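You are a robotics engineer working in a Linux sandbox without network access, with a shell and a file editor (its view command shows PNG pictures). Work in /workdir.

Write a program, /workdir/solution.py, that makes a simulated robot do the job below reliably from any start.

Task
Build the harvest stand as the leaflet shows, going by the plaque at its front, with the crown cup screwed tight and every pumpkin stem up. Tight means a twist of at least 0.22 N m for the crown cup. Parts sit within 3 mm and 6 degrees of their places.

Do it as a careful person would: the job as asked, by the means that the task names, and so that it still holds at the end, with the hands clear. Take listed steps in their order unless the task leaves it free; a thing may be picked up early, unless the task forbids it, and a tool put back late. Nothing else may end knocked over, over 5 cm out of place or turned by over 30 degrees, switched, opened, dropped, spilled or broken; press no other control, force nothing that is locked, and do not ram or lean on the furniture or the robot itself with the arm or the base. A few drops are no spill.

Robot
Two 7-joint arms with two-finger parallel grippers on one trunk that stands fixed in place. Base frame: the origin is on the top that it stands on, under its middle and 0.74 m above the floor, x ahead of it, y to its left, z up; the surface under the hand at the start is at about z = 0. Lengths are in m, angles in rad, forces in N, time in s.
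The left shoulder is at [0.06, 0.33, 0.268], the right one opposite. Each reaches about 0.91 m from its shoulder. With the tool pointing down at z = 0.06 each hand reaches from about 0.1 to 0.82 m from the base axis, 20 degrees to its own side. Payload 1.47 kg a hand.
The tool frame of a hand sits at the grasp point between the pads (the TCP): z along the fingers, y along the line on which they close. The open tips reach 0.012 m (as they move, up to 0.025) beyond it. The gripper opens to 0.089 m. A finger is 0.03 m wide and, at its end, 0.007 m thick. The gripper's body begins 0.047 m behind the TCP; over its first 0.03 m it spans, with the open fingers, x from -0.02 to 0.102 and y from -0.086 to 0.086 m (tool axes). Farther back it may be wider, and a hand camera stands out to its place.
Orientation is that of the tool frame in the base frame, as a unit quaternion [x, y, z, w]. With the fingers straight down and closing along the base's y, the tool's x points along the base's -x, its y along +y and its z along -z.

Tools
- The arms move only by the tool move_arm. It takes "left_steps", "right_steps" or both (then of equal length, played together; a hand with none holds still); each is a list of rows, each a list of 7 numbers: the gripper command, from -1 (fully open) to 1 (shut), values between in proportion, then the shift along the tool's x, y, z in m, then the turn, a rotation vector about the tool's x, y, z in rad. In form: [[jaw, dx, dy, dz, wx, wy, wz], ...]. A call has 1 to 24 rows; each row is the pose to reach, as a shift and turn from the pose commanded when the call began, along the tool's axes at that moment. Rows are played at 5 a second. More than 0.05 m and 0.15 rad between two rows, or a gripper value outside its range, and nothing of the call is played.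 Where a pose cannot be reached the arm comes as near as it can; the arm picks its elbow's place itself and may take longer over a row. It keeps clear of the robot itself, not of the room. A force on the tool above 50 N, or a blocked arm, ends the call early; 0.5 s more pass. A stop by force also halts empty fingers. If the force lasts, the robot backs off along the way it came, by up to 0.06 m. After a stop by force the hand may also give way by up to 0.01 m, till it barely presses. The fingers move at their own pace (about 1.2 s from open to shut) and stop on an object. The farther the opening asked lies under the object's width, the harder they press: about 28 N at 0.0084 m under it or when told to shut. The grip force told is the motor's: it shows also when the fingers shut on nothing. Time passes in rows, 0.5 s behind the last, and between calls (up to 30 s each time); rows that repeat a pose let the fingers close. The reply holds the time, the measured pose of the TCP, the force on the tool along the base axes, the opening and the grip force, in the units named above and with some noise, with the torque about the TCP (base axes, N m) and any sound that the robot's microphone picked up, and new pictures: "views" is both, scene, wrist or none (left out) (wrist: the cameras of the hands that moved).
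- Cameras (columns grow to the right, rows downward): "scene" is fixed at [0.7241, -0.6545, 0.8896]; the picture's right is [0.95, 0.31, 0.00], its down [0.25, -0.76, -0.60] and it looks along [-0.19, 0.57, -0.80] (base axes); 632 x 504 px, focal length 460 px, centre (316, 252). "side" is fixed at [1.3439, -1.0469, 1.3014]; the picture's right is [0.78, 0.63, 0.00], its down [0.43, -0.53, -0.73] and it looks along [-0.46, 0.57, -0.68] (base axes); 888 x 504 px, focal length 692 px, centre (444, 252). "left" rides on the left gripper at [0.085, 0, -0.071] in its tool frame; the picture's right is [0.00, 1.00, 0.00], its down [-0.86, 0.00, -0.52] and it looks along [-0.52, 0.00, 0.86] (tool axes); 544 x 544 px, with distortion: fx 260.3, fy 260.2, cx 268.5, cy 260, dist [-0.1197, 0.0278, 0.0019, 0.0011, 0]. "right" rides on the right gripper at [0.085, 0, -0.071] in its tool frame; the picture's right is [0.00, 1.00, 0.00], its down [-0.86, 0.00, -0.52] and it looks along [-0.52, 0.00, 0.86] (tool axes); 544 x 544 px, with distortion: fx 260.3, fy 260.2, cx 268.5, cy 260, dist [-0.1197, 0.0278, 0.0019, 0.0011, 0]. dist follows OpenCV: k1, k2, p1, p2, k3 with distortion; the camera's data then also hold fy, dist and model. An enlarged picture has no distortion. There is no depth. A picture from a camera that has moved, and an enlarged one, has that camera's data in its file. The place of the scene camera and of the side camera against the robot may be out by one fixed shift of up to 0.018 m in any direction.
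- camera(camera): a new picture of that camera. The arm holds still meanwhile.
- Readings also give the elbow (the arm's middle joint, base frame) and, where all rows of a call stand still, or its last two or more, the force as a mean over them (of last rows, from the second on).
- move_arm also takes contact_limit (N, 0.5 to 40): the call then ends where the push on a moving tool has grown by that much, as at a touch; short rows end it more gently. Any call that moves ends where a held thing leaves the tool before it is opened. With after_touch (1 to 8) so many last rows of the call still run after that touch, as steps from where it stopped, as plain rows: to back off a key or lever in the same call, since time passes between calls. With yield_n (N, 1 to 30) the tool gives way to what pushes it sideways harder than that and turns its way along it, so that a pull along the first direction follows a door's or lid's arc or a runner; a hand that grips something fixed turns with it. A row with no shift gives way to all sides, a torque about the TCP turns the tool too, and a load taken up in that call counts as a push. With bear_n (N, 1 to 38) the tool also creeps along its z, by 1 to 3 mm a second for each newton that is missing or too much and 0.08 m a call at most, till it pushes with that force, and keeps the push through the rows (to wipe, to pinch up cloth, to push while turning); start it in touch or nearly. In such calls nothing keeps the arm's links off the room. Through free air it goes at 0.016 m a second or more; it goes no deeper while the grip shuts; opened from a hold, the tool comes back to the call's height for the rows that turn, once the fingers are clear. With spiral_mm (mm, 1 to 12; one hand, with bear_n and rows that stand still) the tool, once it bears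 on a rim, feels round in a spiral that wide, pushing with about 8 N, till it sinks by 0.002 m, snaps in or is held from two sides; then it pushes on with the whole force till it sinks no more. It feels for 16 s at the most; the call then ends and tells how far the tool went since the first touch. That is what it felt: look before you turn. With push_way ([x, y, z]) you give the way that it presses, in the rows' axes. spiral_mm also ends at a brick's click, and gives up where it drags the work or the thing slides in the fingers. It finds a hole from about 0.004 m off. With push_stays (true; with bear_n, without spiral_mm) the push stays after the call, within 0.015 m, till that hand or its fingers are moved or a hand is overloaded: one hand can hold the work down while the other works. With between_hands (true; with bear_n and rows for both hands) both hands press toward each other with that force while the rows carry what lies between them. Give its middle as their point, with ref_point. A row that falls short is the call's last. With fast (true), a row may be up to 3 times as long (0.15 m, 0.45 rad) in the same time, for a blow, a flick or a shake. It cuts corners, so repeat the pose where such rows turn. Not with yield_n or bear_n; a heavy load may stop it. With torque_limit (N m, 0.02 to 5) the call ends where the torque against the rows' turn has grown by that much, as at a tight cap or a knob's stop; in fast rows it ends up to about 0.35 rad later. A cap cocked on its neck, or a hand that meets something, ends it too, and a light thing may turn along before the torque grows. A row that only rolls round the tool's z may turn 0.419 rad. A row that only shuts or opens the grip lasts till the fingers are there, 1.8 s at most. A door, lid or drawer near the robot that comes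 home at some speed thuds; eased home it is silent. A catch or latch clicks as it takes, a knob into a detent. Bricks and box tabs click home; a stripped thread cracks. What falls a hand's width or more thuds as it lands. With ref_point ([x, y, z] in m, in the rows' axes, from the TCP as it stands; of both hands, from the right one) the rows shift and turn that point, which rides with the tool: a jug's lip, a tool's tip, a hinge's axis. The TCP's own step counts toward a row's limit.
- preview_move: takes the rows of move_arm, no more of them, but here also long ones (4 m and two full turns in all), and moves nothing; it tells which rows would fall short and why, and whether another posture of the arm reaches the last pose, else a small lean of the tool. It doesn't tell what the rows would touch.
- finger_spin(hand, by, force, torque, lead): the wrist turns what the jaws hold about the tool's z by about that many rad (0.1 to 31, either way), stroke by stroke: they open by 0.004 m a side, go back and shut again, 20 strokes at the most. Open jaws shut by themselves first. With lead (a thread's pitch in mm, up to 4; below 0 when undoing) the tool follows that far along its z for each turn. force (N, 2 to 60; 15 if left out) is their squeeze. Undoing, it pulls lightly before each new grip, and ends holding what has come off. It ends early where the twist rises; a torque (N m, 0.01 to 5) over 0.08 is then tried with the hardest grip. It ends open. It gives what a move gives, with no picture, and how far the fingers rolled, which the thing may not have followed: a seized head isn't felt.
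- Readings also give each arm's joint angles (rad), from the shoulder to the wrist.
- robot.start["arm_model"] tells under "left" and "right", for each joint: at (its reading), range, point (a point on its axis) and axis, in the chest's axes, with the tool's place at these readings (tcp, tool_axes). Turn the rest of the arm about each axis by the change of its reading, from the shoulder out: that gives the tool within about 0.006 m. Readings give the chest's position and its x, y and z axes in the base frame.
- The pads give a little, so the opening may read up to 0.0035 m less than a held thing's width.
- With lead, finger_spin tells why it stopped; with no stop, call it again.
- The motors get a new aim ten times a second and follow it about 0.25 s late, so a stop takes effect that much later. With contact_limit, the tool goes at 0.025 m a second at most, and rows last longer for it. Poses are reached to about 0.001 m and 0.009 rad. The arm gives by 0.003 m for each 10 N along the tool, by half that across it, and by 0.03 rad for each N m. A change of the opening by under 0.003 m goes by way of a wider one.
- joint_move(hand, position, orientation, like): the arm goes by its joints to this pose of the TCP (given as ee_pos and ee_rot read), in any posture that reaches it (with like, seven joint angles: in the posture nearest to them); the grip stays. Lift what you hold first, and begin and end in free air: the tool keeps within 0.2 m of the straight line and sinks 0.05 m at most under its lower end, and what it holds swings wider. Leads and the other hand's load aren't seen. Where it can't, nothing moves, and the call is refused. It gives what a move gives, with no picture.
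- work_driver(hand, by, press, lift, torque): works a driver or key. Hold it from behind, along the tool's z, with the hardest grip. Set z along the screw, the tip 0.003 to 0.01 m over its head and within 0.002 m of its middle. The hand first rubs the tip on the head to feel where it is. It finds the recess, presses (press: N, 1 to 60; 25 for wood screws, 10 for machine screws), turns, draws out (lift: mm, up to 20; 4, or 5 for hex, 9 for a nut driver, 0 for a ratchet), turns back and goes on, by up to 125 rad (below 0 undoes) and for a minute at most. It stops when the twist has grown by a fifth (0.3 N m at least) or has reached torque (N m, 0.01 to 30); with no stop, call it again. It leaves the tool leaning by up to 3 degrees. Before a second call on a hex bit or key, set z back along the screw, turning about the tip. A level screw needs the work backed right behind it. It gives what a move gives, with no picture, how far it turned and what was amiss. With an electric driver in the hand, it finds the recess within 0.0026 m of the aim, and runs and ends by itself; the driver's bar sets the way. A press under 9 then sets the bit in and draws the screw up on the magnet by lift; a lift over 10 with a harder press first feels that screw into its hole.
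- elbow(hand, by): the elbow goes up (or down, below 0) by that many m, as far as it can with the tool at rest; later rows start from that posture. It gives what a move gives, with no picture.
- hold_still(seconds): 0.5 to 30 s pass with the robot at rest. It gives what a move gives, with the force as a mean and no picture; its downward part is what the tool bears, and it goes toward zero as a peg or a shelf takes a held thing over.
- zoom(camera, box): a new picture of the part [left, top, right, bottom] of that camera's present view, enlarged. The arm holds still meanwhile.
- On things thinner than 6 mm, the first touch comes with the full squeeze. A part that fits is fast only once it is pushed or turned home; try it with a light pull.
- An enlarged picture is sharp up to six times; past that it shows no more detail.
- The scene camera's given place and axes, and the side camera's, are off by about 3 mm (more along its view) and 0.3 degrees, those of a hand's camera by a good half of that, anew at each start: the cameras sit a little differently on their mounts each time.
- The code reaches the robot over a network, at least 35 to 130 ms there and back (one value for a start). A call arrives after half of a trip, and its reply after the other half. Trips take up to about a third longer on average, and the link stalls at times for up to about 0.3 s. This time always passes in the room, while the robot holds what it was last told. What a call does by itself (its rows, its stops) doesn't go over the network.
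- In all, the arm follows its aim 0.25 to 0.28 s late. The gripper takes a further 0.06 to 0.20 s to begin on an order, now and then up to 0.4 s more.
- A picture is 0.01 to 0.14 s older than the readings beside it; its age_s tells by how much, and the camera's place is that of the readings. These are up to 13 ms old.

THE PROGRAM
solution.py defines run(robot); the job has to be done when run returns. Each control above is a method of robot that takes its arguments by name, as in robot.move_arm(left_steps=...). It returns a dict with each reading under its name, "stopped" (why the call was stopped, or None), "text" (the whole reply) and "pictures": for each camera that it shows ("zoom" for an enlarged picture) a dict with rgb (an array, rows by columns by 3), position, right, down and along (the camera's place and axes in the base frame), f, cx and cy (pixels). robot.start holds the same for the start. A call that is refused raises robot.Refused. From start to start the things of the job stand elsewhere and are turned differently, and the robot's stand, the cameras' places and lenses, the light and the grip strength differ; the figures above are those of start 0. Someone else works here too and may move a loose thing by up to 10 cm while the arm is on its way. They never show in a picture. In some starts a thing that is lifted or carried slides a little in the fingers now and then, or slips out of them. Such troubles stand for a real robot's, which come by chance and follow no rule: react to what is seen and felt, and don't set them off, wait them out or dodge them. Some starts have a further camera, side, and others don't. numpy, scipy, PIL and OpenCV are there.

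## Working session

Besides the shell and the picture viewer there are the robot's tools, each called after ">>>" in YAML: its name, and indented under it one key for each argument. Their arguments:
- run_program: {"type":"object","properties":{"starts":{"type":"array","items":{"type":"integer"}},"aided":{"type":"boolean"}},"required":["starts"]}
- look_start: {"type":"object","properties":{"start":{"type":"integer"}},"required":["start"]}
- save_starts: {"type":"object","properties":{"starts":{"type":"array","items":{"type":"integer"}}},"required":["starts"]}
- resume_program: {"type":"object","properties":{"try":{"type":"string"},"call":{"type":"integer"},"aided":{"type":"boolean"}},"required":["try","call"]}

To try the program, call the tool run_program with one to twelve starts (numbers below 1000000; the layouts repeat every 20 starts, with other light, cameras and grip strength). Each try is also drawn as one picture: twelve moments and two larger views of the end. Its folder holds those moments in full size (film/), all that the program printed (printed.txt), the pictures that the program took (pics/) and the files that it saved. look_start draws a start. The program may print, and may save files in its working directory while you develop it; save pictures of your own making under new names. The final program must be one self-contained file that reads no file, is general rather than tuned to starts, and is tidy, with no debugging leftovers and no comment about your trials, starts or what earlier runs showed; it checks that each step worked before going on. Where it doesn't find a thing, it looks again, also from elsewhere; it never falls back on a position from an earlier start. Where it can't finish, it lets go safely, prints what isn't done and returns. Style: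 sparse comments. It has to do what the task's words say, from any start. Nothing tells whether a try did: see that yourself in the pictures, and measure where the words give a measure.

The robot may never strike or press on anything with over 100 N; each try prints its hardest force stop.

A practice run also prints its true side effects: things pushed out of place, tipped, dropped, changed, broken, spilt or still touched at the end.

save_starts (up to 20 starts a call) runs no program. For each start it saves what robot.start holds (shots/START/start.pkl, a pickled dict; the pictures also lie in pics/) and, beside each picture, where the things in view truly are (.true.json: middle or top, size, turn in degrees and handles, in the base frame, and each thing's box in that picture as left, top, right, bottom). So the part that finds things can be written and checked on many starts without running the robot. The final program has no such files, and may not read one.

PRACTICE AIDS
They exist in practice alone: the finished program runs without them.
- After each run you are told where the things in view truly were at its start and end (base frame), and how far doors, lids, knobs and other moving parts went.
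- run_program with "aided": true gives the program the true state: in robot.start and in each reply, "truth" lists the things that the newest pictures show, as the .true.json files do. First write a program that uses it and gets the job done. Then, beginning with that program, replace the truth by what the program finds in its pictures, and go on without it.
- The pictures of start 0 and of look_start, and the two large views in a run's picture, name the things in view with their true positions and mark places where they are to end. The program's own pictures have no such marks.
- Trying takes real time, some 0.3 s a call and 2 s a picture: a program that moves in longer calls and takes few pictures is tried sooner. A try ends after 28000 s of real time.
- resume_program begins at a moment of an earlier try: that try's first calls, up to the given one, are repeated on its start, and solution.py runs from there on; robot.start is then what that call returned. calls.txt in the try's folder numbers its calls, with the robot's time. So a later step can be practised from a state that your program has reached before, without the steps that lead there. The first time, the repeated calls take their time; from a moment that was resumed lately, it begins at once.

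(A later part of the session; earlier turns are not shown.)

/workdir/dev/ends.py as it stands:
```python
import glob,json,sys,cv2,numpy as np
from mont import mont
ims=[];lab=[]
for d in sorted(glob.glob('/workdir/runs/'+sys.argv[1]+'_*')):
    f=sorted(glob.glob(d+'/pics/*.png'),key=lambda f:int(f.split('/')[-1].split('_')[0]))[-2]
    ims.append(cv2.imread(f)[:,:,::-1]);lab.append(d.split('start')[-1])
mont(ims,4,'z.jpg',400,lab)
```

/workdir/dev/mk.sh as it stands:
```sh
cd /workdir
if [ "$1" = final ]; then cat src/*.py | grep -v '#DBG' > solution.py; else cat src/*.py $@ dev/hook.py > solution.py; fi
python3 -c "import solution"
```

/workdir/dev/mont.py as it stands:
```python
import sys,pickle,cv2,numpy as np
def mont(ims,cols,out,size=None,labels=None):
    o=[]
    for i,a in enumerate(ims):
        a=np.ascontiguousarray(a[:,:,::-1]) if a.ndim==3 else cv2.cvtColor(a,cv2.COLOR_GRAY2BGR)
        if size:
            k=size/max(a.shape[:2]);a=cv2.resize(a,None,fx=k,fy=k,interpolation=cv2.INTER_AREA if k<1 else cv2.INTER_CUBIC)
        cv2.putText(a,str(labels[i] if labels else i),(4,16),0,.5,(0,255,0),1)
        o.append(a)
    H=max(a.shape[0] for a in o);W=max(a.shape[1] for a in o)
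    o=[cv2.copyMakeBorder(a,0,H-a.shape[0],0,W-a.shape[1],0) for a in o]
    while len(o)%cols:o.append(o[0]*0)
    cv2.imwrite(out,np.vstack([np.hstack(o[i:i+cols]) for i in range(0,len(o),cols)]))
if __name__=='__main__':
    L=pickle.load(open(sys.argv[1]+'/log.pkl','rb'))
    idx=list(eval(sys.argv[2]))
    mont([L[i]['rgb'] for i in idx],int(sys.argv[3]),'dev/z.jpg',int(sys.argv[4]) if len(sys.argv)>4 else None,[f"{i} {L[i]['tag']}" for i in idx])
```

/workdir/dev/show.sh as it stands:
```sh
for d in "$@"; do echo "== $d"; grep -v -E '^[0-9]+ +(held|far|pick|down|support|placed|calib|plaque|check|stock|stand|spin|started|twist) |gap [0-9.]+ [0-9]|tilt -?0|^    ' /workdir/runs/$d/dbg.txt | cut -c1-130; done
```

>>> run_program:
  starts: [109,110,111,112,113,114,115,116,118,119,121,137]

```text
start 109: the program ran to its end; ended at 943 s after 569 calls; force stops 0; side effects: none; picture: runs/040_start109/film.png
truly, at the start (base frame, m): stand base middle [0.479, -0.046, 0.103], turned 92.0 degrees; thumb pot middle [0.594, -0.433, 0.031], turned 92.0 degrees; thyme plug middle [0.505, -0.436, 0.049], turned 92.0 degrees; baby pumpkin middle [0.405, -0.441, 0.029], turned 92.0 degrees; thumb pot middle [0.59, -0.338, 0.031], turned 92.0 degrees; thyme plug middle [0.501, -0.341, 0.049], turned 92.0 degrees; baby pumpkin middle [0.401, -0.346, 0.029], turned 132.0 degrees; thumb pot middle [0.586, -0.243, 0.031], turned 92.0 degrees; thyme plug middle [0.497, -0.246, 0.049], turned 92.0 degrees; baby pumpkin middle [0.397, -0.25, 0.029], turned 172.0 degrees; long spacer middle [0.35, 0.365, 0.056], turned 90.0 degrees; short spacer middle [0.42, 0.365, 0.033], turned 90.0 degrees; round deck middle [0.407, 0.225, 0.02], turned 90.0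 degrees; candle cup middle [0.525, 0.14, 0.019], turned 90.0 degrees; beeswax candle middle [0.525, 0.288, 0.031], turned 90.0 degrees; candle cup middle [0.525, 0.215, 0.019], turned 90.0 degrees
truly, at the end (base frame, m): stand base middle [0.478, -0.046, 0.103], turned 89.0 degrees; thumb pot middle [0.519, -0.12, 0.047], turned 82.0 degrees; thyme plug middle [0.52, -0.12, 0.07], turned 86.0 degrees; baby pumpkin middle [0.435, -0.119, 0.045], turned -8.0 degrees; thumb pot middle [0.393, -0.045, 0.047], turned 151.0 degrees; thyme plug middle [0.393, -0.044, 0.07], turned 90.0 degrees; baby pumpkin middle [0.437, 0.028, 0.045], turned -129.0 degrees; thumb pot middle [0.522, 0.026, 0.047], turned 82.0 degrees; thyme plug middle [0.522, 0.026, 0.07], turned 69.0 degrees; baby pumpkin middle [0.563, -0.049, 0.045], turned 141.0 degrees; long spacer middle [0.479, -0.046, 0.071], turned 178.0 degrees; short spacer middle [0.479, -0.047, 0.168], turned 89.0 degrees; round deck middle [0.479, -0.047, 0.131], turned 179.0 degrees; candle cup middle [0.48, 0.008, 0.138], turned 68.0 degrees; beeswax candle middle [0.48, 0.008, 0.154], turned 69.0 degrees; candle cup middle [0.478, -0.1, 0.138], turned 49.0 degrees
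All parts are on the stand, and the crown cup bore 0.39 N m.
The loose parts sit within 2.3 mm of their places.
real 1403 cpu 68

start 110: the program ran to its end; ended at 1047 s after 648 calls; force stops 0; side effects: none; picture: runs/040_start110/film.png
truly, at the start (base frame, m): stand base middle [0.45, -0.046, 0.103], turned 92.0 degrees; thumb pot middle [0.593, -0.43, 0.031], turned 91.0 degrees; thyme plug middle [0.504, -0.432, 0.049], turned 91.0 degrees; baby pumpkin middle [0.403, -0.435, 0.029], turned 91.0 degrees; thumb pot middle [0.591, -0.336, 0.031], turned 91.0 degrees; thyme plug middle [0.502, -0.337, 0.049], turned 91.0 degrees; baby pumpkin middle [0.401, -0.339, 0.029], turned 131.0 degrees; thumb pot middle [0.589, -0.241, 0.031], turned 91.0 degrees; thyme plug middle [0.5, -0.242, 0.049], turned 91.0 degrees; baby pumpkin middle [0.399, -0.244, 0.029], turned 171.0 degrees; long spacer middle [0.35, 0.365, 0.056], turned 90.0 degrees; short spacer middle [0.42, 0.365, 0.033], turned 90.0 degrees; round deck middle [0.407, 0.225, 0.02], turned 90.0 degrees; candle cup middle [0.525, 0.14, 0.019], turned 90.0 degrees; beeswax candle middle [0.525, 0.288, 0.031], turned 90.0 degrees; candle cup middle [0.525, 0.215, 0.019], turned 90.0 degrees
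truly, at the end (base frame, m): stand base middle [0.45, -0.046, 0.103], turned 92.0 degrees; thumb pot middle [0.494, -0.119, 0.047], turned 85.0 degrees; thyme plug middle [0.495, -0.118, 0.07], turned 85.0 degrees; baby pumpkin middle [0.41, -0.121, 0.045], turned 63.0 degrees; thumb pot middle [0.365, -0.049, 0.047], turned 121.0 degrees; thyme plug middle [0.365, -0.049, 0.07], turned 163.0 degrees; baby pumpkin middle [0.406, 0.026, 0.045], turned -139.0 degrees; thumb pot middle [0.49, 0.028, 0.047], turned 84.0 degrees; thyme plug middle [0.492, 0.027, 0.07], turned 70.0 degrees; baby pumpkin middle [0.533, -0.044, 0.045], turned -137.0 degrees; long spacer middle [0.449, -0.047, 0.071], turned 93.0 degrees; short spacer middle [0.45, -0.047, 0.168], turned 92.0 degrees; round deck middle [0.449, -0.047, 0.131], turned 92.0 degrees; candle cup middle [0.448, 0.007, 0.138], turned 70.0 degrees; beeswax candle middle [0.448, 0.007, 0.154], turned 72.0 degrees; candle cup middle [0.451, -0.101, 0.138], turned 52.0 degrees
the thumb pot is not where it was; trying again
All parts are on the stand, and the crown cup bore 0.41 N m.
The loose parts sit within 1.5 mm of their places.
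real 1531 cpu 81

start 111: the program ran to its end; ended at 928 s after 585 calls; force stops 0; side effects: none; picture: runs/040_start111/film.png
truly, at the start (base frame, m): stand base middle [0.506, -0.048, 0.103], turned 89.0 degrees; thumb pot middle [0.587, -0.462, 0.031], turned 90.0 degrees; thyme plug middle [0.498, -0.461, 0.049], turned 90.0 degrees; baby pumpkin middle [0.397, -0.461, 0.029], turned 90.0 degrees; thumb pot middle [0.588, -0.367, 0.031], turned 90.0 degrees; thyme plug middle [0.498, -0.366, 0.049], turned 90.0 degrees; baby pumpkin middle [0.398, -0.366, 0.029], turned 130.0 degrees; thumb pot middle [0.588, -0.272, 0.031], turned 90.0 degrees; thyme plug middle [0.499, -0.271, 0.049], turned 90.0 degrees; baby pumpkin middle [0.398, -0.27, 0.029], turned 170.0 degrees; long spacer middle [0.35, 0.365, 0.056], turned 90.0 degrees; short spacer middle [0.42, 0.365, 0.033], turned 90.0 degrees; round deck middle [0.407, 0.225, 0.02], turned 90.0 degrees; candle cup middle [0.525, 0.14, 0.019], turned 90.0 degrees; beeswax candle middle [0.525, 0.288, 0.031], turned 90.0 degrees; candle cup middle [0.525, 0.215, 0.019], turned 90.0 degrees
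truly, at the end (base frame, m): stand base middle [0.506, -0.048, 0.103], turned 89.0 degrees; thumb pot middle [0.546, -0.122, 0.047], turned 79.0 degrees; thyme plug middle [0.547, -0.121, 0.07], turned 83.0 degrees; baby pumpkin middle [0.461, -0.121, 0.045], turned -12.0 degrees; thumb pot middle [0.42, -0.046, 0.047], turned 123.0 degrees; thyme plug middle [0.42, -0.046, 0.07], turned 171.0 degrees; baby pumpkin middle [0.466, 0.027, 0.045], turned -142.0 degrees; thumb pot middle [0.549, 0.025, 0.047], turned 108.0 degrees; thyme plug middle [0.551, 0.024, 0.07], turned 65.0 degrees; baby pumpkin middle [0.59, -0.05, 0.045], turned 138.0 degrees; long spacer middle [0.505, -0.049, 0.071], turned 179.0 degrees; short spacer middle [0.505, -0.049, 0.168], turned 89.0 degrees; round deck middle [0.506, -0.048, 0.131], turned 178.0 degrees; candle cup middle [0.507, 0.006, 0.138], turned 68.0 degrees; beeswax candle middle [0.508, 0.007, 0.154], turned 46.0 degrees; candle cup middle [0.505, -0.102, 0.138], turned 62.0 degrees
All parts are on the stand, and the crown cup bore 0.42 N m.
The loose parts sit within 1.5 mm of their places.
real 1366 cpu 68

start 112: the program ran to its end; ended at 986 s after 622 calls; force stops 0; side effects: none; picture: runs/040_start112/film.png
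truly, at the start (base frame, m): stand base middle [0.492, -0.045, 0.103], turned 91.0 degrees; thumb pot middle [0.603, -0.428, 0.031], turned 93.0 degrees; thyme plug middle [0.514, -0.432, 0.049], turned 93.0 degrees; baby pumpkin middle [0.413, -0.437, 0.029], turned 93.0 degrees; thumb pot middle [0.599, -0.333, 0.031], turned 93.0 degrees; thyme plug middle [0.509, -0.337, 0.049], turned 93.0 degrees; baby pumpkin middle [0.409, -0.342, 0.029], turned 133.0 degrees; thumb pot middle [0.594, -0.239, 0.031], turned 93.0 degrees; thyme plug middle [0.505, -0.242, 0.049], turned 93.0 degrees; baby pumpkin middle [0.405, -0.247, 0.029], turned 173.0 degrees; long spacer middle [0.347, 0.364, 0.056], turned 93.0 degrees; short spacer middle [0.417, 0.368, 0.033], turned 93.0 degrees; round deck middle [0.412, 0.228, 0.02], turned 93.0 degrees; candle cup middle [0.534, 0.149, 0.019], turned 93.0 degrees; beeswax candle middle [0.526, 0.297, 0.031], turned 93.0 degrees; candle cup middle [0.53, 0.224, 0.019], turned 93.0 degrees
truly, at the end (base frame, m): stand base middle [0.492, -0.045, 0.103], turned 91.0 degrees; thumb pot middle [0.536, -0.118, 0.047], turned 84.0 degrees; thyme plug middle [0.537, -0.116, 0.07], turned 87.0 degrees; baby pumpkin middle [0.452, -0.119, 0.045], turned -7.0 degrees; thumb pot middle [0.407, -0.046, 0.047], turned 152.0 degrees; thyme plug middle [0.408, -0.045, 0.07], turned 158.0 degrees; baby pumpkin middle [0.45, 0.028, 0.045], turned -138.0 degrees; thumb pot middle [0.534, 0.029, 0.047], turned 83.0 degrees; thyme plug middle [0.536, 0.028, 0.07], turned 70.0 degrees; baby pumpkin middle [0.576, -0.045, 0.045], turned 154.0 degrees; long spacer middle [0.492, -0.045, 0.071], turned -179.0 degrees; short spacer middle [0.492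, -0.045, 0.168], turned 91.0 degrees; round deck middle [0.492, -0.045, 0.131], turned -179.0 degrees; candle cup middle [0.492, 0.01, 0.138], turned 64.0 degrees; beeswax candle middle [0.493, 0.01, 0.154], turned 64.0 degrees; candle cup middle [0.494, -0.099, 0.138], turned 65.0 degrees
All parts are on the stand, and the crown cup bore 0.34 N m.
The loose parts sit within 1.8 mm of their places.
real 1496 cpu 67

start 113: the program ran to its end; ended at 1005 s after 611 calls; force stops 0; side effects: none; picture: runs/040_start113/film.png
truly, at the start (base frame, m): stand base middle [0.521, -0.038, 0.103], turned 90.0 degrees; thumb pot middle [0.575, -0.467, 0.031], turned 86.0 degrees; thyme plug middle [0.486, -0.462, 0.049], turned 86.0 degrees; baby pumpkin middle [0.385, -0.456, 0.029], turned 86.0 degrees; thumb pot middle [0.58, -0.373, 0.031], turned 86.0 degrees; thyme plug middle [0.491, -0.367, 0.049], turned 86.0 degrees; baby pumpkin middle [0.391, -0.361, 0.029], turned 126.0 degrees; thumb pot middle [0.586, -0.278, 0.031], turned 86.0 degrees; thyme plug middle [0.497, -0.272, 0.049], turned 86.0 degrees; baby pumpkin middle [0.397, -0.266, 0.029], turned 166.0 degrees; long spacer middle [0.35, 0.365, 0.056], turned 90.0 degrees; short spacer middle [0.42, 0.365, 0.033], turned 90.0 degrees; round deck middle [0.407, 0.225, 0.02], turned 90.0 degrees; candle cup middle [0.525, 0.14, 0.019], turned 90.0 degrees; beeswax candle middle [0.525, 0.288, 0.031], turned 90.0 degrees; candle cup middle [0.525, 0.215, 0.019], turned 90.0 degrees
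truly, at the end (base frame, m): stand base middle [0.521, -0.038, 0.103], turned 90.0 degrees; thumb pot middle [0.563, -0.111, 0.047], turned 76.0 degrees; thyme plug middle [0.565, -0.11, 0.07], turned 83.0 degrees; baby pumpkin middle [0.479, -0.11, 0.045], turned 37.0 degrees; thumb pot middle [0.436, -0.039, 0.047], turned 111.0 degrees; thyme plug middle [0.437, -0.038, 0.07], turned 94.0 degrees; baby pumpkin middle [0.478, 0.035, 0.045], turned -96.0 degrees; thumb pot middle [0.563, 0.036, 0.047], turned 87.0 degrees; thyme plug middle [0.562, 0.035, 0.07], turned 24.0 degrees; baby pumpkin middle [0.606, -0.038, 0.045], turned -170.0 degrees; long spacer middle [0.521, -0.037, 0.071], turned -179.0 degrees; short spacer middle [0.521, -0.037, 0.168], turned 90.0 degrees; round deck middle [0.521, -0.038, 0.131], turned -180.0 degrees; candle cup middle [0.522, 0.017, 0.138], turned 61.0 degrees; beeswax candle middle [0.523, 0.016, 0.154], turned 69.0 degrees; candle cup middle [0.522, -0.092, 0.138], turned 50.0 degrees
the white pumpkin is not where it was; trying again
All parts are on the stand, and the crown cup bore 0.30 N m.
The loose parts sit within 1.6 mm of their places.
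real 1543 cpu 76

start 114: the program ran to its end; ended at 942 s after 578 calls; force stops 0; side effects: none; picture: runs/040_start114/film.png
truly, at the start (base frame, m): stand base middle [0.514, -0.054, 0.103], turned 91.0 degrees; thumb pot middle [0.582, -0.456, 0.031], turned 90.0 degrees; thyme plug middle [0.492, -0.456, 0.049], turned 90.0 degrees; baby pumpkin middle [0.392, -0.457, 0.029], turned 90.0 degrees; thumb pot middle [0.581, -0.361, 0.031], turned 90.0 degrees; thyme plug middle [0.492, -0.361, 0.049], turned 90.0 degrees; baby pumpkin middle [0.392, -0.361, 0.029], turned 130.0 degrees; thumb pot middle [0.581, -0.266, 0.031], turned 90.0 degrees; thyme plug middle [0.492, -0.266, 0.049], turned 90.0 degrees; baby pumpkin middle [0.391, -0.266, 0.029], turned 170.0 degrees; long spacer middle [0.347, 0.362, 0.056], turned 92.0 degrees; short spacer middle [0.417, 0.365, 0.033], turned 92.0 degrees; round deck middle [0.409, 0.225, 0.02], turned 92.0 degrees; candle cup middle [0.53, 0.144, 0.019], turned 92.0 degrees; beeswax candle middle [0.525, 0.292, 0.031], turned 92.0 degrees; candle cup middle [0.528, 0.219, 0.019], turned 92.0 degrees
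truly, at the end (base frame, m): stand base middle [0.514, -0.054, 0.103], turned 91.0 degrees; thumb pot middle [0.557, -0.127, 0.047], turned 82.0 degrees; thyme plug middle [0.557, -0.126, 0.07], turned 85.0 degrees; baby pumpkin middle [0.474, -0.128, 0.045], turned -39.0 degrees; thumb pot middle [0.429, -0.056, 0.047], turned 131.0 degrees; thyme plug middle [0.43, -0.056, 0.07], turned 174.0 degrees; baby pumpkin middle [0.471, 0.018, 0.045], turned -48.0 degrees; thumb pot middle [0.555, 0.02, 0.047], turned 110.0 degrees; thyme plug middle [0.557, 0.019, 0.07], turned 68.0 degrees; baby pumpkin middle [0.599, -0.054, 0.045], turned -160.0 degrees; long spacer middle [0.515, -0.054, 0.071], turned -179.0 degrees; short spacer middle [0.515, -0.054, 0.168], turned 90.0 degrees; round deck middle [0.514, -0.054, 0.131], turned -180.0 degrees; candle cup middle [0.514, 0.001, 0.138], turned -17.0 degrees; beeswax candle middle [0.513, 0.001, 0.154], turned 63.0 degrees; candle cup middle [0.515, -0.108, 0.138], turned 53.0 degrees
All parts are on the stand, and the crown cup bore 0.33 N m.
The loose parts sit within 1.9 mm of their places.
real 1394 cpu 67

start 115: the program ran to its end; ended at 1022 s after 645 calls; force stops 0; side effects: none; picture: runs/040_start115/film.png
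truly, at the start (base frame, m): stand base middle [0.475, -0.045, 0.103], turned 90.0 degrees; thumb pot middle [0.591, -0.463, 0.031], turned 86.0 degrees; thyme plug middle [0.502, -0.457, 0.049], turned 86.0 degrees; baby pumpkin middle [0.401, -0.451, 0.029], turned 86.0 degrees; thumb pot middle [0.597, -0.368, 0.031], turned 86.0 degrees; thyme plug middle [0.508, -0.362, 0.049], turned 86.0 degrees; baby pumpkin middle [0.408, -0.355, 0.029], turned 126.0 degrees; thumb pot middle [0.603, -0.273, 0.031], turned 86.0 degrees; thyme plug middle [0.514, -0.267, 0.049], turned 86.0 degrees; baby pumpkin middle [0.414, -0.26, 0.029], turned 166.0 degrees; long spacer middle [0.355, 0.371, 0.056], turned 90.0 degrees; short spacer middle [0.425, 0.371, 0.033], turned 90.0 degrees; round deck middle [0.412, 0.231, 0.02], turned 90.0 degrees; candle cup middle [0.53, 0.146, 0.019], turned 90.0 degrees; beeswax candle middle [0.53, 0.294, 0.031], turned 90.0 degrees; candle cup middle [0.53, 0.221, 0.019], turned 90.0 degrees
truly, at the end (base frame, m): stand base middle [0.475, -0.045, 0.103], turned 90.0 degrees; thumb pot middle [0.517, -0.119, 0.047], turned 76.0 degrees; thyme plug middle [0.517, -0.117, 0.07], turned 114.0 degrees; baby pumpkin middle [0.433, -0.119, 0.045], turned 56.0 degrees; thumb pot middle [0.389, -0.045, 0.047], turned 110.0 degrees; thyme plug middle [0.391, -0.045, 0.07], turned 89.0 degrees; baby pumpkin middle [0.433, 0.028, 0.045], turned -144.0 degrees; thumb pot middle [0.517, 0.029, 0.047], turned 87.0 degrees; thyme plug middle [0.518, 0.03, 0.07], turned 75.0 degrees; baby pumpkin middle [0.56, -0.046, 0.045], turned 126.0 degrees; long spacer middle [0.475, -0.045, 0.071], turned -180.0 degrees; short spacer middle [0.474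, -0.045, 0.168], turned 90.0 degrees; round deck middle [0.474, -0.045, 0.131], turned 179.0 degrees; candle cup middle [0.475, 0.01, 0.138], turned 69.0 degrees; beeswax candle middle [0.475, 0.01, 0.154], turned -40.0 degrees; candle cup middle [0.475, -0.098, 0.138], turned 60.0 degrees
the left hand did not get a hold; trying again
All parts are on the stand, and the crown cup bore 0.29 N m.
The loose parts sit within 1.5 mm of their places.
real 1497 cpu 81

start 116: the program ran to its end; ended at 1023 s after 639 calls; force stops 0; side effects: none; picture: runs/040_start116/film.png
truly, at the start (base frame, m): stand base middle [0.482, -0.039, 0.103], turned 92.0 degrees; thumb pot middle [0.586, -0.449, 0.031], turned 92.0 degrees; thyme plug middle [0.497, -0.452, 0.049], turned 92.0 degrees; baby pumpkin middle [0.397, -0.456, 0.029], turned 92.0 degrees; thumb pot middle [0.583, -0.354, 0.031], turned 92.0 degrees; thyme plug middle [0.494, -0.357, 0.049], turned 92.0 degrees; baby pumpkin middle [0.393, -0.361, 0.029], turned 132.0 degrees; thumb pot middle [0.579, -0.259, 0.031], turned 92.0 degrees; thyme plug middle [0.49, -0.262, 0.049], turned 92.0 degrees; baby pumpkin middle [0.39, -0.266, 0.029], turned 172.0 degrees; long spacer middle [0.354, 0.375, 0.056], turned 88.0 degrees; short spacer middle [0.424, 0.372, 0.033], turned 88.0 degrees; round deck middle [0.407, 0.233, 0.02], turned 88.0 degrees; candle cup middle [0.522, 0.145, 0.019], turned 88.0 degrees; beeswax candle middle [0.527, 0.293, 0.031], turned 88.0 degrees; candle cup middle [0.525, 0.22, 0.019], turned 88.0 degrees
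truly, at the end (base frame, m): stand base middle [0.482, -0.039, 0.103], turned 92.0 degrees; thumb pot middle [0.527, -0.111, 0.047], turned 85.0 degrees; thyme plug middle [0.527, -0.111, 0.07], turned 92.0 degrees; baby pumpkin middle [0.442, -0.113, 0.045], turned -6.0 degrees; thumb pot middle [0.396, -0.043, 0.047], turned 135.0 degrees; thyme plug middle [0.398, -0.042, 0.07], turned 165.0 degrees; baby pumpkin middle [0.437, 0.032, 0.045], turned -137.0 degrees; thumb pot middle [0.521, 0.035, 0.047], turned 84.0 degrees; thyme plug middle [0.522, 0.036, 0.07], turned 73.0 degrees; baby pumpkin middle [0.566, -0.036, 0.045], turned 178.0 degrees; long spacer middle [0.482, -0.04, 0.071], turned -179.0 degrees; short spacer middle [0.482, -0.039, 0.168], turned 92.0 degrees; round deck middle [0.482, -0.04, 0.131], turned -178.0 degrees; candle cup middle [0.48, 0.016, 0.138], turned 70.0 degrees; beeswax candle middle [0.48, 0.016, 0.154], turned 68.0 degrees; candle cup middle [0.484, -0.094, 0.138], turned 60.0 degrees
the white pumpkin is not where it was; trying again
All parts are on the stand, and the crown cup bore 0.37 N m.
The loose parts sit within 1.6 mm of their places.
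real 1556 cpu 72

start 118: the program ran to its end; ended at 1010 s after 634 calls; force stops 0; side effects: none; picture: runs/040_start118/film.png
truly, at the start (base frame, m): stand base middle [0.486, -0.042, 0.103], turned 91.0 degrees; thumb pot middle [0.591, -0.461, 0.031], turned 90.0 degrees; thyme plug middle [0.502, -0.461, 0.049], turned 90.0 degrees; baby pumpkin middle [0.402, -0.462, 0.029], turned 90.0 degrees; thumb pot middle [0.591, -0.366, 0.031], turned 90.0 degrees; thyme plug middle [0.502, -0.366, 0.049], turned 90.0 degrees; baby pumpkin middle [0.402, -0.366, 0.029], turned 130.0 degrees; thumb pot middle [0.591, -0.271, 0.031], turned 90.0 degrees; thyme plug middle [0.502, -0.271, 0.049], turned 90.0 degrees; baby pumpkin middle [0.402, -0.271, 0.029], turned 170.0 degrees; long spacer middle [0.35, 0.365, 0.056], turned 90.0 degrees; short spacer middle [0.42, 0.365, 0.033], turned 90.0 degrees; round deck middle [0.407, 0.225, 0.02], turned 90.0 degrees; candle cup middle [0.525, 0.14, 0.019], turned 90.0 degrees; beeswax candle middle [0.525, 0.288, 0.031], turned 90.0 degrees; candle cup middle [0.525, 0.215, 0.019], turned 90.0 degrees
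truly, at the end (base frame, m): stand base middle [0.486, -0.042, 0.103], turned 91.0 degrees; thumb pot middle [0.529, -0.114, 0.047], turned 84.0 degrees; thyme plug middle [0.53, -0.112, 0.07], turned 88.0 degrees; baby pumpkin middle [0.445, -0.116, 0.045], turned -9.0 degrees; thumb pot middle [0.4, -0.043, 0.047], turned 124.0 degrees; thyme plug middle [0.4, -0.042, 0.07], turned 160.0 degrees; baby pumpkin middle [0.442, 0.03, 0.045], turned -139.0 degrees; thumb pot middle [0.526, 0.033, 0.047], turned 111.0 degrees; thyme plug middle [0.527, 0.033, 0.07], turned 69.0 degrees; baby pumpkin middle [0.57, -0.04, 0.045], turned 141.0 degrees; long spacer middle [0.486, -0.042, 0.071], turned -179.0 degrees; short spacer middle [0.485, -0.042, 0.168], turned 91.0 degrees; round deck middle [0.485, -0.042, 0.131], turned -179.0 degrees; candle cup middle [0.484, 0.013, 0.138], turned 70.0 degrees; beeswax candle middle [0.485, 0.013, 0.154], turned 65.0 degrees; candle cup middle [0.487, -0.096, 0.138], turned 65.0 degrees
the left hand is empty; trying again
All parts are on the stand, and the crown cup bore 0.40 N m.
The loose parts sit within 1.6 mm of their places.
real 1541 cpu 73

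start 119: the program ran to its end; ended at 1093 s after 668 calls; force stops 0; side effects: none; picture: runs/040_start119/film.png
truly, at the start (base frame, m): stand base middle [0.477, -0.05, 0.103], turned 92.0 degrees; thumb pot middle [0.585, -0.441, 0.031], turned 89.0 degrees; thyme plug middle [0.496, -0.439, 0.049], turned 89.0 degrees; baby pumpkin middle [0.395, -0.439, 0.029], turned 89.0 degrees; thumb pot middle [0.586, -0.346, 0.031], turned 89.0 degrees; thyme plug middle [0.497, -0.344, 0.049], turned 89.0 degrees; baby pumpkin middle [0.396, -0.344, 0.029], turned 129.0 degrees; thumb pot middle [0.587, -0.251, 0.031], turned 89.0 degrees; thyme plug middle [0.497, -0.249, 0.049], turned 89.0 degrees; baby pumpkin middle [0.397, -0.249, 0.029], turned 169.0 degrees; long spacer middle [0.348, 0.369, 0.056], turned 89.0 degrees; short spacer middle [0.418, 0.367, 0.033], turned 89.0 degrees; round deck middle [0.402, 0.227, 0.02], turned 89.0 degrees; candle cup middle [0.518, 0.139, 0.019], turned 89.0 degrees; beeswax candle middle [0.521, 0.287, 0.031], turned 89.0 degrees; candle cup middle [0.519, 0.214, 0.019], turned 89.0 degrees
truly, at the end (base frame, m): stand base middle [0.477, -0.05, 0.103], turned 92.0 degrees; thumb pot middle [0.521, -0.122, 0.047], turned 85.0 degrees; thyme plug middle [0.521, -0.123, 0.07], turned 85.0 degrees; baby pumpkin middle [0.436, -0.124, 0.045], turned -9.0 degrees; thumb pot middle [0.392, -0.051, 0.047], turned 126.0 degrees; thyme plug middle [0.392, -0.051, 0.07], turned 176.0 degrees; baby pumpkin middle [0.434, 0.023, 0.045], turned -140.0 degrees; thumb pot middle [0.517, 0.024, 0.047], turned 112.0 degrees; thyme plug middle [0.519, 0.024, 0.07], turned 68.0 degrees; baby pumpkin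 middle [0.561, -0.047, 0.045], turned 141.0 degrees; long spacer middle [0.478, -0.05, 0.071], turned -179.0 degrees; short spacer middle [0.478, -0.05, 0.168], turned 91.0 degrees; round deck middle [0.478, -0.05, 0.131], turned -179.0 degrees; candle cup middle [0.476, 0.005, 0.138], turned 68.0 degrees; beeswax candle middle [0.476, 0.004, 0.154], turned 68.0 degrees; candle cup middle [0.48, -0.104, 0.138], turned 68.0 degrees
All parts are on the stand, and the crown cup bore 0.39 N m.
The loose parts sit within 1.6 mm of their places.
real 1586 cpu 79

start 121: the program ran to its end; ended at 1150 s after 708 calls; force stops 0; side effects: none; picture: runs/040_start121/film.png
truly, at the start (base frame, m): stand base middle [0.458, -0.035, 0.103], turned 136.0 degrees; thumb pot middle [0.827, -0.27, 0.031], turned 134.0 degrees; thyme plug middle [0.763, -0.332, 0.049], turned 134.0 degrees; baby pumpkin middle [0.691, -0.402, 0.029], turned 134.0 degrees; thumb pot middle [0.761, -0.202, 0.031], turned 134.0 degrees; thyme plug middle [0.697, -0.264, 0.049], turned 134.0 degrees; baby pumpkin middle [0.625, -0.333, 0.029], turned 174.0 degrees; thumb pot middle [0.696, -0.133, 0.031], turned 134.0 degrees; thyme plug middle [0.631, -0.195, 0.049], turned 134.0 degrees; baby pumpkin middle [0.559, -0.265, 0.029], turned -146.0 degrees; long spacer middle [0.06, 0.152, 0.056], turned 135.0 degrees; short spacer middle [0.11, 0.202, 0.033], turned 135.0 degrees; round deck middle [0.199, 0.093, 0.02], turned 135.0 degrees; candle cup middle [0.343, 0.117, 0.019], turned 135.0 degrees; beeswax candle middle [0.238, 0.221, 0.031], turned 135.0 degrees; candle cup middle [0.29, 0.17, 0.019], turned 135.0 degrees
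truly, at the end (base frame, m): stand base middle [0.458, -0.035, 0.103], turned 136.0 degrees; thumb pot middle [0.541, -0.054, 0.047], turned -170.0 degrees; thyme plug middle [0.539, -0.054, 0.07], turned -141.0 degrees; baby pumpkin middle [0.481, -0.117, 0.045], turned 140.0 degrees; thumb pot middle [0.4, -0.095, 0.047], turned -29.0 degrees; thyme plug middle [0.399, -0.096, 0.07], turned -159.0 degrees; baby pumpkin middle [0.376, -0.013, 0.045], turned 31.0 degrees; thumb pot middle [0.435, 0.047, 0.047], turned 109.0 degrees; thyme plug middle [0.436, 0.048, 0.07], turned -168.0 degrees; baby pumpkin middle [0.518, 0.027, 0.045], turned 180.0 degrees; long spacer middle [0.458, -0.034, 0.071], turned -44.0 degrees; short spacer middle [0.459, -0.035, 0.168], turned 46.0 degrees; round deck middle [0.458, -0.035, 0.131], turned 45.0 degrees; candle cup middle [0.42, 0.003, 0.138], turned 110.0 degrees; beeswax candle middle [0.421, 0.004, 0.154], turned 110.0 degrees; candle cup middle [0.497, -0.072, 0.138], turned 91.0 degrees
All parts are on the stand, and the crown cup bore 0.36 N m.
The loose parts sit within 2.0 mm of their places.
real 1715 cpu 82

start 137: the program ran to its end; ended at 1283 s after 797 calls; force stops 0; side effects: none; picture: runs/040_start137/film.png
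truly, at the start (base frame, m): stand base middle [0.437, -0.045, 0.103], turned 136.0 degrees; thumb pot middle [0.796, -0.233, 0.031], turned 139.0 degrees; thyme plug middle [0.737, -0.3, 0.049], turned 139.0 degrees; baby pumpkin middle [0.672, -0.376, 0.029], turned 139.0 degrees; thumb pot middle [0.724, -0.171, 0.031], turned 139.0 degrees; thyme plug middle [0.665, -0.238, 0.049], turned 139.0 degrees; baby pumpkin middle [0.6, -0.314, 0.029], turned 179.0 degrees; thumb pot middle [0.652, -0.108, 0.031], turned 139.0 degrees; thyme plug middle [0.593, -0.176, 0.049], turned 139.0 degrees; baby pumpkin middle [0.528, -0.252, 0.029], turned -141.0 degrees; long spacer middle [0.06, 0.152, 0.056], turned 135.0 degrees; short spacer middle [0.11, 0.202, 0.033], turned 135.0 degrees; round deck middle [0.199, 0.093, 0.02], turned 135.0 degrees; candle cup middle [0.343, 0.117, 0.019], turned 135.0 degrees; beeswax candle middle [0.238, 0.221, 0.031], turned 135.0 degrees; candle cup middle [0.29, 0.17, 0.019], turned 135.0 degrees
truly, at the end (base frame, m): stand base middle [0.437, -0.045, 0.103], turned 136.0 degrees; thumb pot middle [0.519, -0.064, 0.047], turned -171.0 degrees; thyme plug middle [0.519, -0.063, 0.07], turned -109.0 degrees; baby pumpkin middle [0.46, -0.126, 0.045], turned 133.0 degrees; thumb pot middle [0.379, -0.105, 0.047], turned 118.0 degrees; thyme plug middle [0.379, -0.105, 0.07], turned 149.0 degrees; baby pumpkin middle [0.356, -0.024, 0.045], turned -20.0 degrees; thumb pot middle [0.413, 0.038, 0.047], turned -175.0 degrees; thyme plug middle [0.412, 0.039, 0.07], turned -163.0 degrees; baby pumpkin middle [0.497, 0.016, 0.045], turned 119.0 degrees; long spacer middle [0.437, -0.045, 0.071], turned -43.0 degrees; short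 spacer middle [0.437, -0.044, 0.168], turned -134.0 degrees; round deck middle [0.437, -0.044, 0.131], turned 46.0 degrees; candle cup middle [0.398, -0.005, 0.138], turned 73.0 degrees; beeswax candle middle [0.398, -0.004, 0.154], turned 111.0 degrees; candle cup middle [0.477, -0.081, 0.138], turned 90.0 degrees
the right hand is empty; trying again
All parts are on the stand, and the crown cup bore 0.41 N m.
The loose parts sit within 2.1 mm of their places.
real 1866 cpu 150
```

```bash
cd /workdir; for s in 109 110 111 112 113 114 115 116 118 119 121 137; do sh dev/show.sh 040_start$s; done | head -120; cd dev; python3 ends.py 040; cat meas.py
```

```text
== 040_start109
68 missing []
== 040_start110
67 missing []
96 TROUBLE the thumb pot is not where it was
112    examined thumb pot [583.31, -278.33, 30.5] 0.0 0.94
331    spiral [0.13, -0.35, 0.15] stopped in row 3 (left hand): it sank and bears again, or is held from two sides; the commanded 
== 040_start111
68 missing []
== 040_start112
70 missing []
354    spiral [-1.44, 0.48, -0.2] stopped in row 3 (left hand): it sank and bears again, or is held from two sides; the commanded 
== 040_start113
70 missing []
229 TROUBLE the white pumpkin is not where it was
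250    examined white pumpkin [421.47, -278.06, 26.9] 0.0 0.55
== 040_start114
70 missing []
301    spiral [0.08, 0.73, 87.69] None
== 040_start115
67 missing []
362    spiral [-0.91, 0.72, -0.48] stopped in row 3 (left hand): it sank and bears again, or is held from two sides; the commanded
420 TROUBLE the left hand did not get a hold
436    examined candle [437.26, 290.98, 31.5] 0.0 1.04
== 040_start116
67 missing []
210 TROUBLE the white pumpkin is not where it was
232    examined white pumpkin [462.24, -300.4, 26.4] 4.05 0.57
== 040_start118
68 missing []
366 TROUBLE the left hand is empty
382    examined candle cup [524.27, 214.69, 19.0] 2.86 1.06
== 040_start119
68 missing []
334    spiral [-0.23, -0.57, 84.11] None
== 040_start121
67 missing []
390    spiral [-0.02, -0.26, -0.01] stopped in row 3 (right hand): it sank and bears again, or is held from two sides; the command
== 040_start137
64 missing []
223 TROUBLE the right hand is empty
232    glimpse white pumpkin [563.25, -283.23, 30.0] 0.56
232    glimpse white pumpkin [471.25, -119.23, 33.0] 0.17
232    glimpse white pumpkin [467.25, -132.73, 54.0] 0.14
239    examined white pumpkin [564.75, -282.73, 31.0] 152.06 0.48
239    righting cost 9.2
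239 RIGHT white pumpkin right [559.24, -278.51, 38.58] [142.53, -26.26] 63.03 51.7
241    at [-0.64, 0.51, 0.82] [-0.2, 0.5, 0.2]
243    gap 50.7 [-0.7, 0.6, -0.4]
251    set down [652.85, -107.41, 8.0] [100.0, 63.03] [-0.71, 0.43, -0.13] [-0.4, 0.5, 1.5]
270    examined white pumpkin [653.17, -104.02, 30.96] 67.53 0.51
270    righting cost 0.51
270 RIGHT white pumpkin right [652.05, -97.04, 43.74] [99.1, -18.14] 46.79 51.99
272    at [-0.65, -0.66, -0.24] [-0.5, 0.4, -0.4]
274    gap 51.2 [0.9, -0.1, 0.4]
283    set down [652.85, -107.41, 8.0] [300.0, 46.79] [2.3, -1.18, 1.52] [-0.2, 0.3, 0.3]
296    examined white pumpkin [654.66, -103.02, 25.92] 3.76 0.43
434    spiral [-1.37, -2.5, 0.84] None
473    spiral [-0.34, -1.08, 0.14] stopped in row 3 (right hand): it sank and bears again, or is held from two sides; the commande
import numpy as np,sys
for l in sys.stdin.read().strip().split('\n'):
    v=np.array(l.split(),float);s,b,yaw,p=v[0],v[1:3],np.radians(v[3]-90),v[4:].reshape(-1,2)
    ring=lambda r,a:np.array([b+r*np.array([np.cos(yaw+x),np.sin(yaw+x)]) for x in np.radians(a)])
    e=lambda q,R:max(np.linalg.norm(R-x,axis=1).min() for x in q)
    print(int(s),'pot %.1f plug-in-pot %.1f plug %.1f white %.1f post %.1f cups/candle %.1f'%(e(p[0:9:3],ring(85,[60,180,300])),e(p[1:9:3],p[0:9:3]),e(p[1:9:3],ring(85,[60,180,300])),e(p[2:9:3],ring(85,[0,120,240])),e(p[9:12],b[None]),e(p[12:],ring(54.5,[90,270]))))
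```

View /workdir/dev/z.jpg

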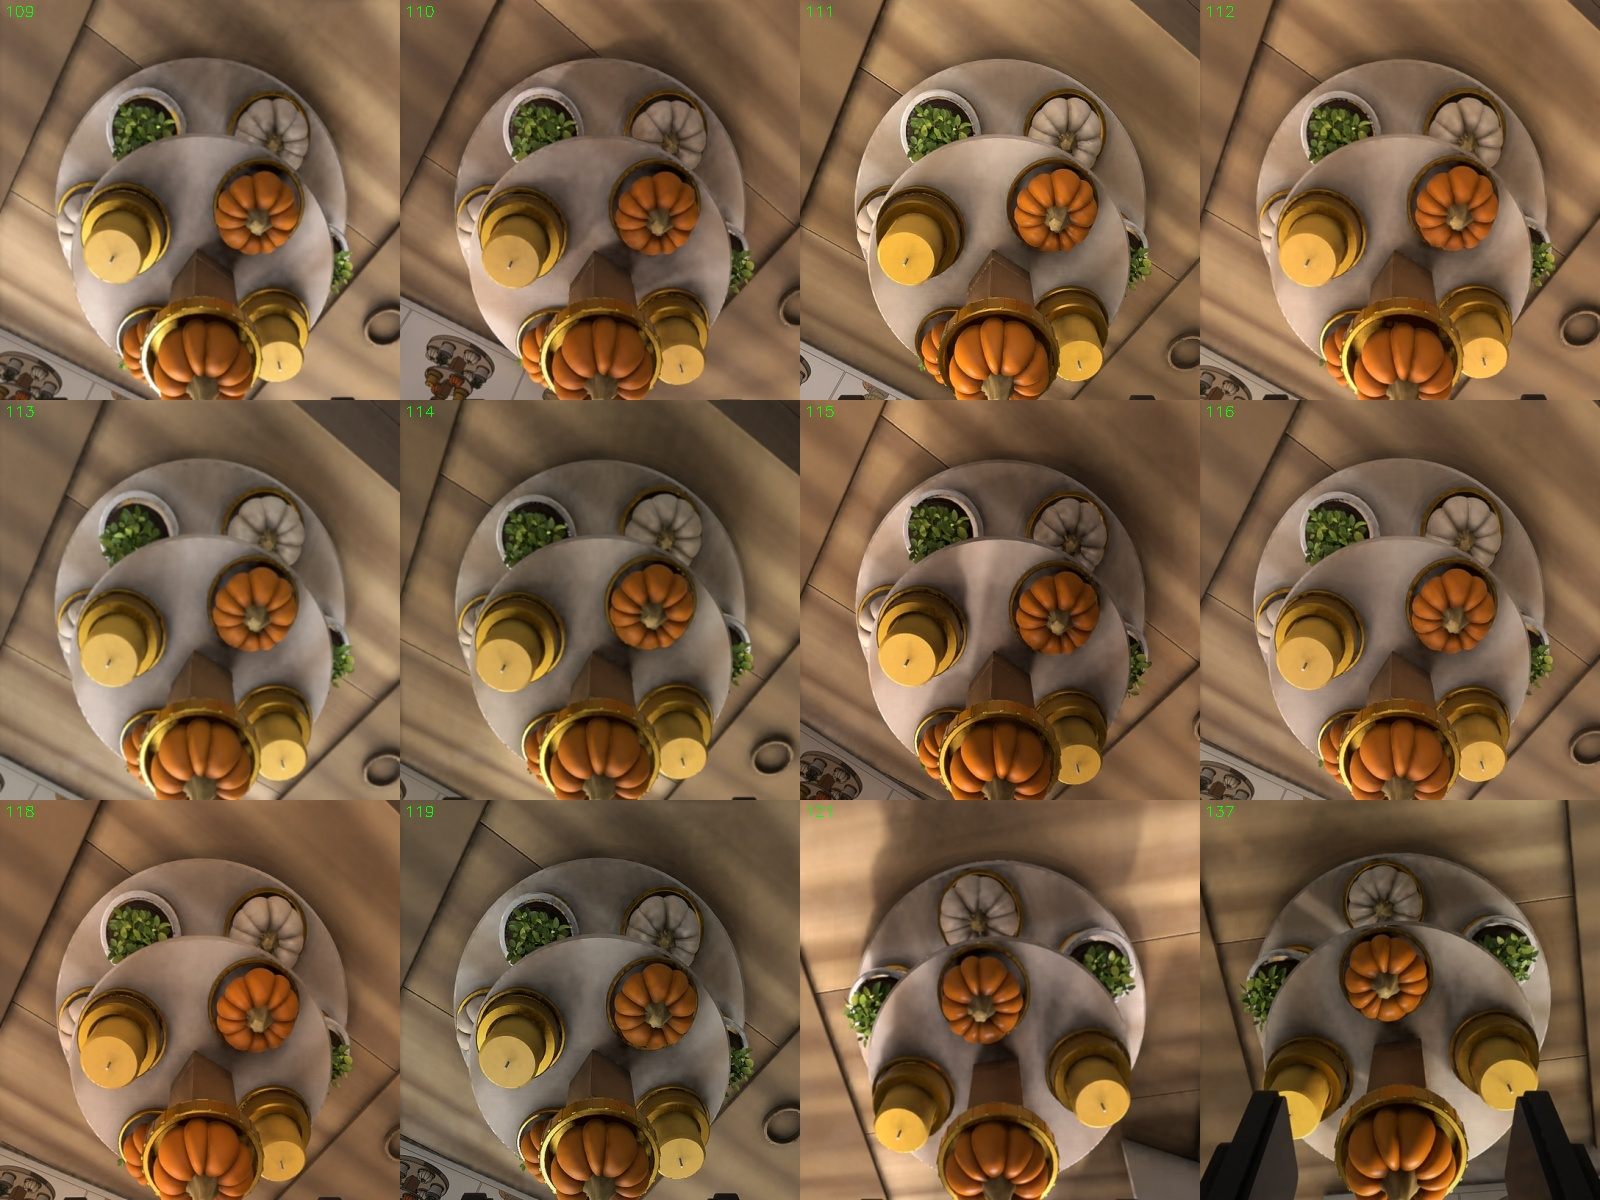

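```bash
cd /workdir/dev; python3 meas.py <<'E'
109 478 -46 89 519 -120 520 -120 435 -119 393 -45 393 -44 437 28 522 26 522 26 563 -49 479 -46 479 -47 479 -47 480 8 480 8 478 -100
110 450 -46 92 494 -119 495 -118 410 -121 365 -49 365 -49 406 26 490 28 492 27 533 -44 449 -47 450 -47 449 -47 448 7 448 7 451 -101
111 506 -48 89 546 -122 547 -121 461 -121 420 -46 420 -46 466 27 549 25 551 24 590 -50 505 -49 505 -49 506 -48 507 6 508 7 505 -102
112 492 -45 91 536 -118 537 -116 452 -119 407 -46 408 -45 450 28 534 29 536 28 576 -45 492 -45 492 -45 492 -45 492 10 493 10 494 -99
113 521 -38 90 563 -111 565 -110 479 -110 436 -39 437 -38 478 35 563 36 562 35 606 -38 521 -37 521 -37 521 -38 522 17 523 16 522 -92
114 514 -54 91 557 -127 557 -126 474 -128 429 -56 430 -56 471 18 555 20 557 19 599 -54 515 -54 515 -54 514 -54 514 1 513 1 515 -108
115 475 -45 90 517 -119 517 -117 433 -119 389 -45 391 -45 433 28 517 29 518 30 560 -46 475 -45 474 -45 474 -45 475 10 475 10 475 -98
116 482 -39 92 527 -111 527 -111 442 -113 396 -43 398 -42 437 32 521 35 522 36 566 -36 482 -40 482 -39 482 -40 480 16 480 16 484 -94
118 486 -42 91 529 -114 530 -112 445 -116 400 -43 400 -42 442 30 526 33 527 33 570 -40 486 -42 485 -42 485 -42 484 13 485 13 487 -96
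119 477 -50 92 521 -122 521 -123 436 -124 392 -51 392 -51 434 23 517 24 519 24 561 -47 478 -50 478 -50 478 -50 476 5 476 4 480 -104
121 458 -35 136 541 -54 539 -54 481 -117 400 -95 399 -96 376 -13 435 47 436 48 518 27 458 -34 459 -35 458 -35 420 3 421 4 497 -72
137 437 -45 136 519 -64 519 -63 460 -126 379 -105 379 -105 356 -24 413 38 412 39 497 16 437 -45 437 -44 437 -44 398 -5 398 -4 477 -81
E
cd ..; for a in "114 285 312" "119 318 345" "137 415 445"; do set -- $a; echo == $1; awk -v a=$2 -v b=$3 '$1>=a && $1<=b' runs/040_start$1/dbg.txt | cut -c1-140; done
```

```text
109 pot 0.9 plug-in-pot 1.0 plug 0.9 white 1.5 post 1.4 cups/candle 1.2
110 pot 1.4 plug-in-pot 2.2 plug 2.9 white 2.2 post 1.4 cups/candle 1.5
111 pot 1.3 plug-in-pot 2.2 plug 1.5 white 1.4 post 1.4 cups/candle 1.2
112 pot 0.9 plug-in-pot 2.2 plug 3.1 white 1.8 post 0.0 cups/candle 2.0
113 pot 1.0 plug-in-pot 2.2 plug 2.2 white 1.7 post 1.0 cups/candle 2.1
114 pot 0.8 plug-in-pot 2.2 plug 2.2 white 1.5 post 1.0 cups/candle 1.1
115 pot 1.0 plug-in-pot 2.0 plug 1.7 white 1.0 post 1.0 cups/candle 1.5
116 pot 1.5 plug-in-pot 2.2 plug 0.9 white 1.1 post 1.0 cups/candle 0.5
118 pot 1.4 plug-in-pot 2.2 plug 2.9 white 1.1 post 1.0 cups/candle 1.2
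119 pot 2.0 plug-in-pot 2.0 plug 2.3 white 2.2 post 1.0 cups/candle 1.2
121 pot 1.6 plug-in-pot 2.0 plug 2.1 white 1.5 post 1.0 cups/candle 2.5
137 pot 1.6 plug-in-pot 1.4 plug 2.8 white 1.5 post 1.0 cups/candle 3.1
== 114
289    support [0.6, -0.6] -0.35 0.76 74 stand base -0.35
290    held [-0.41, -0.08, 0.08] [-0.41, 0.19, -0.13] 0.82 35.9
293    held [-3.11, 0.01, -0.29] [0.04, 1.9, -0.01] 0.82 35.9
300    down [-0.02, -0.17, 167.09] [0.8, -0.1, -0.1]
301    spiral [0.08, 0.73, 87.69] None
302    down [-0.32, 1.03, -0.41] [0.4, -0.2, -0.1]
305    placed 0.99
305    check long spacer [0.72, 1.03] 0.05
== 119
322    support [0.83, -0.57] -0.0 0.88 74 stand base -0.0
323    held [-0.29, 0.01, 0.17] [0.05, 0.12, -0.09] 0.77 35.9
326    held [-0.23, -0.07, -1.68] [-0.26, -0.13, -0.04] 0.75 35.9
333    down [0.07, -0.57, 162.51] [-0.9, 0.6, -1.2]
334    spiral [-0.23, -0.57, 84.11] None
335    down [-0.13, -0.37, -1.19] [0.6, 3.7, 1.2]
338    placed 1.0
338    check long spacer [0.31, -0.19] 0.22
== 137
416    gap 35.9 28.3 [-0.68, 0.12, -0.34] [-1.1, -0.3, -0.1]
418    held [-0.64, -0.12, -0.57] [-0.0, -0.05, -0.16] 0.98 35.9
425    support [-0.04, -0.19] 0.16 0.88 76 stand base 0.16
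426    held [-0.18, -0.07, 1.08] [0.34, 0.19, 0.2] 0.91 35.9
429    held [-0.03, -0.06, -0.09] [-0.05, 0.01, -0.09] 0.9 35.9
433    down [-1.37, -1.5, 22.44] [0.2, -0.2, -1.1]
434    spiral [-1.37, -2.5, 0.84] None
437    placed 0.99
437    check long spacer [-0.92, -0.96] 0.61
```

```bash
cd /workdir; sh dev/mk.sh final; diff solution_v6_final.py solution.py; awk 'length>120' solution.py; grep -n -E 'dbg|LOG|NOTES|open\(|pickle|truth|imwrite|\.save' solution.py; wc -l solution.py; python3 -m pyflakes solution.py 2>/dev/null; cp solution.py solution_v7_final.py; rm -rf dev/src_v7; cp -r src dev/src_v7
```

```text
179c179
< PLUG = Kind("thyme plug", 0.021, 0.081, (lathe((0.0135, 0), (0.0147, 0.002), (0.0206, 0.0438)),), "dark",
---
> PLUG = Kind("thyme plug", 0.021, 0.081, (lathe((0.0131, 0.0004), (0.0143, 0.002), (0.0202, 0.0438)),), "dark",
612a613,614
>     if kind is POT:  # its narrow rim may also cock between the pads
>         freedoms += [[0, 0.05 * kind.pinch, 0, 0.05, 0, 0]]
617c619
<         score, sunk = sweep([view], kind, [T], np.outer(np.arange(12) * -0.001, UP))[0]
---
>         score, sunk = sweep([view], kind, [T], np.outer(np.arange(14) * -0.001, UP))[0]
619,620c621,623
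<     shifts = np.array([a * 0.0007 * across + b * 0.002 * ray for a in range(-14, 15) for b in range(-3, 4)])
<     poses = [T @ about(kind.pinch * UP, [0, 0.06 * k, 0]) for k in range(-2, 3)]
---
>     shifts = np.array([a * 0.0007 * across + b * 0.002 * UP for a in range(-14, 15) for b in range(-10, 5)])
>     poses = [T @ about(kind.pinch * UP, [0.1 * cock, 0.06 * pivot, 0])
>              for pivot in range(-2, 3) for cock in ((-1, 0, 1) if kind is POT else (0,))]
1429c1432
<         return pose(unit(error) * min(norm(error), PLAY * self.has_play)) @ seat
---
>         return pose(unit(error) * min(norm(error), PLAY * (self.kind not in ON_POST))) @ seat
1432c1435
<     def has_play(self):
---
>     def is_adjustable(self):
1636c1639
<             arm.move(aim(step.entry + 0.05), aim(step.entry + 0.02))
---
>             arm.move(aim(step.entry + 0.05))
1741c1744
<         if step.has_play and not self.carries(part) and norm((part.pose - step.goal)[:2, 3]) > within:
---
>         if step.is_adjustable and not self.carries(part) and norm((part.pose - step.goal)[:2, 3]) > within:
1887c1890
<                           for step in self.steps if step.has_play)
---
>                           for step in self.steps if step.is_adjustable)
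1918 solution.py
```

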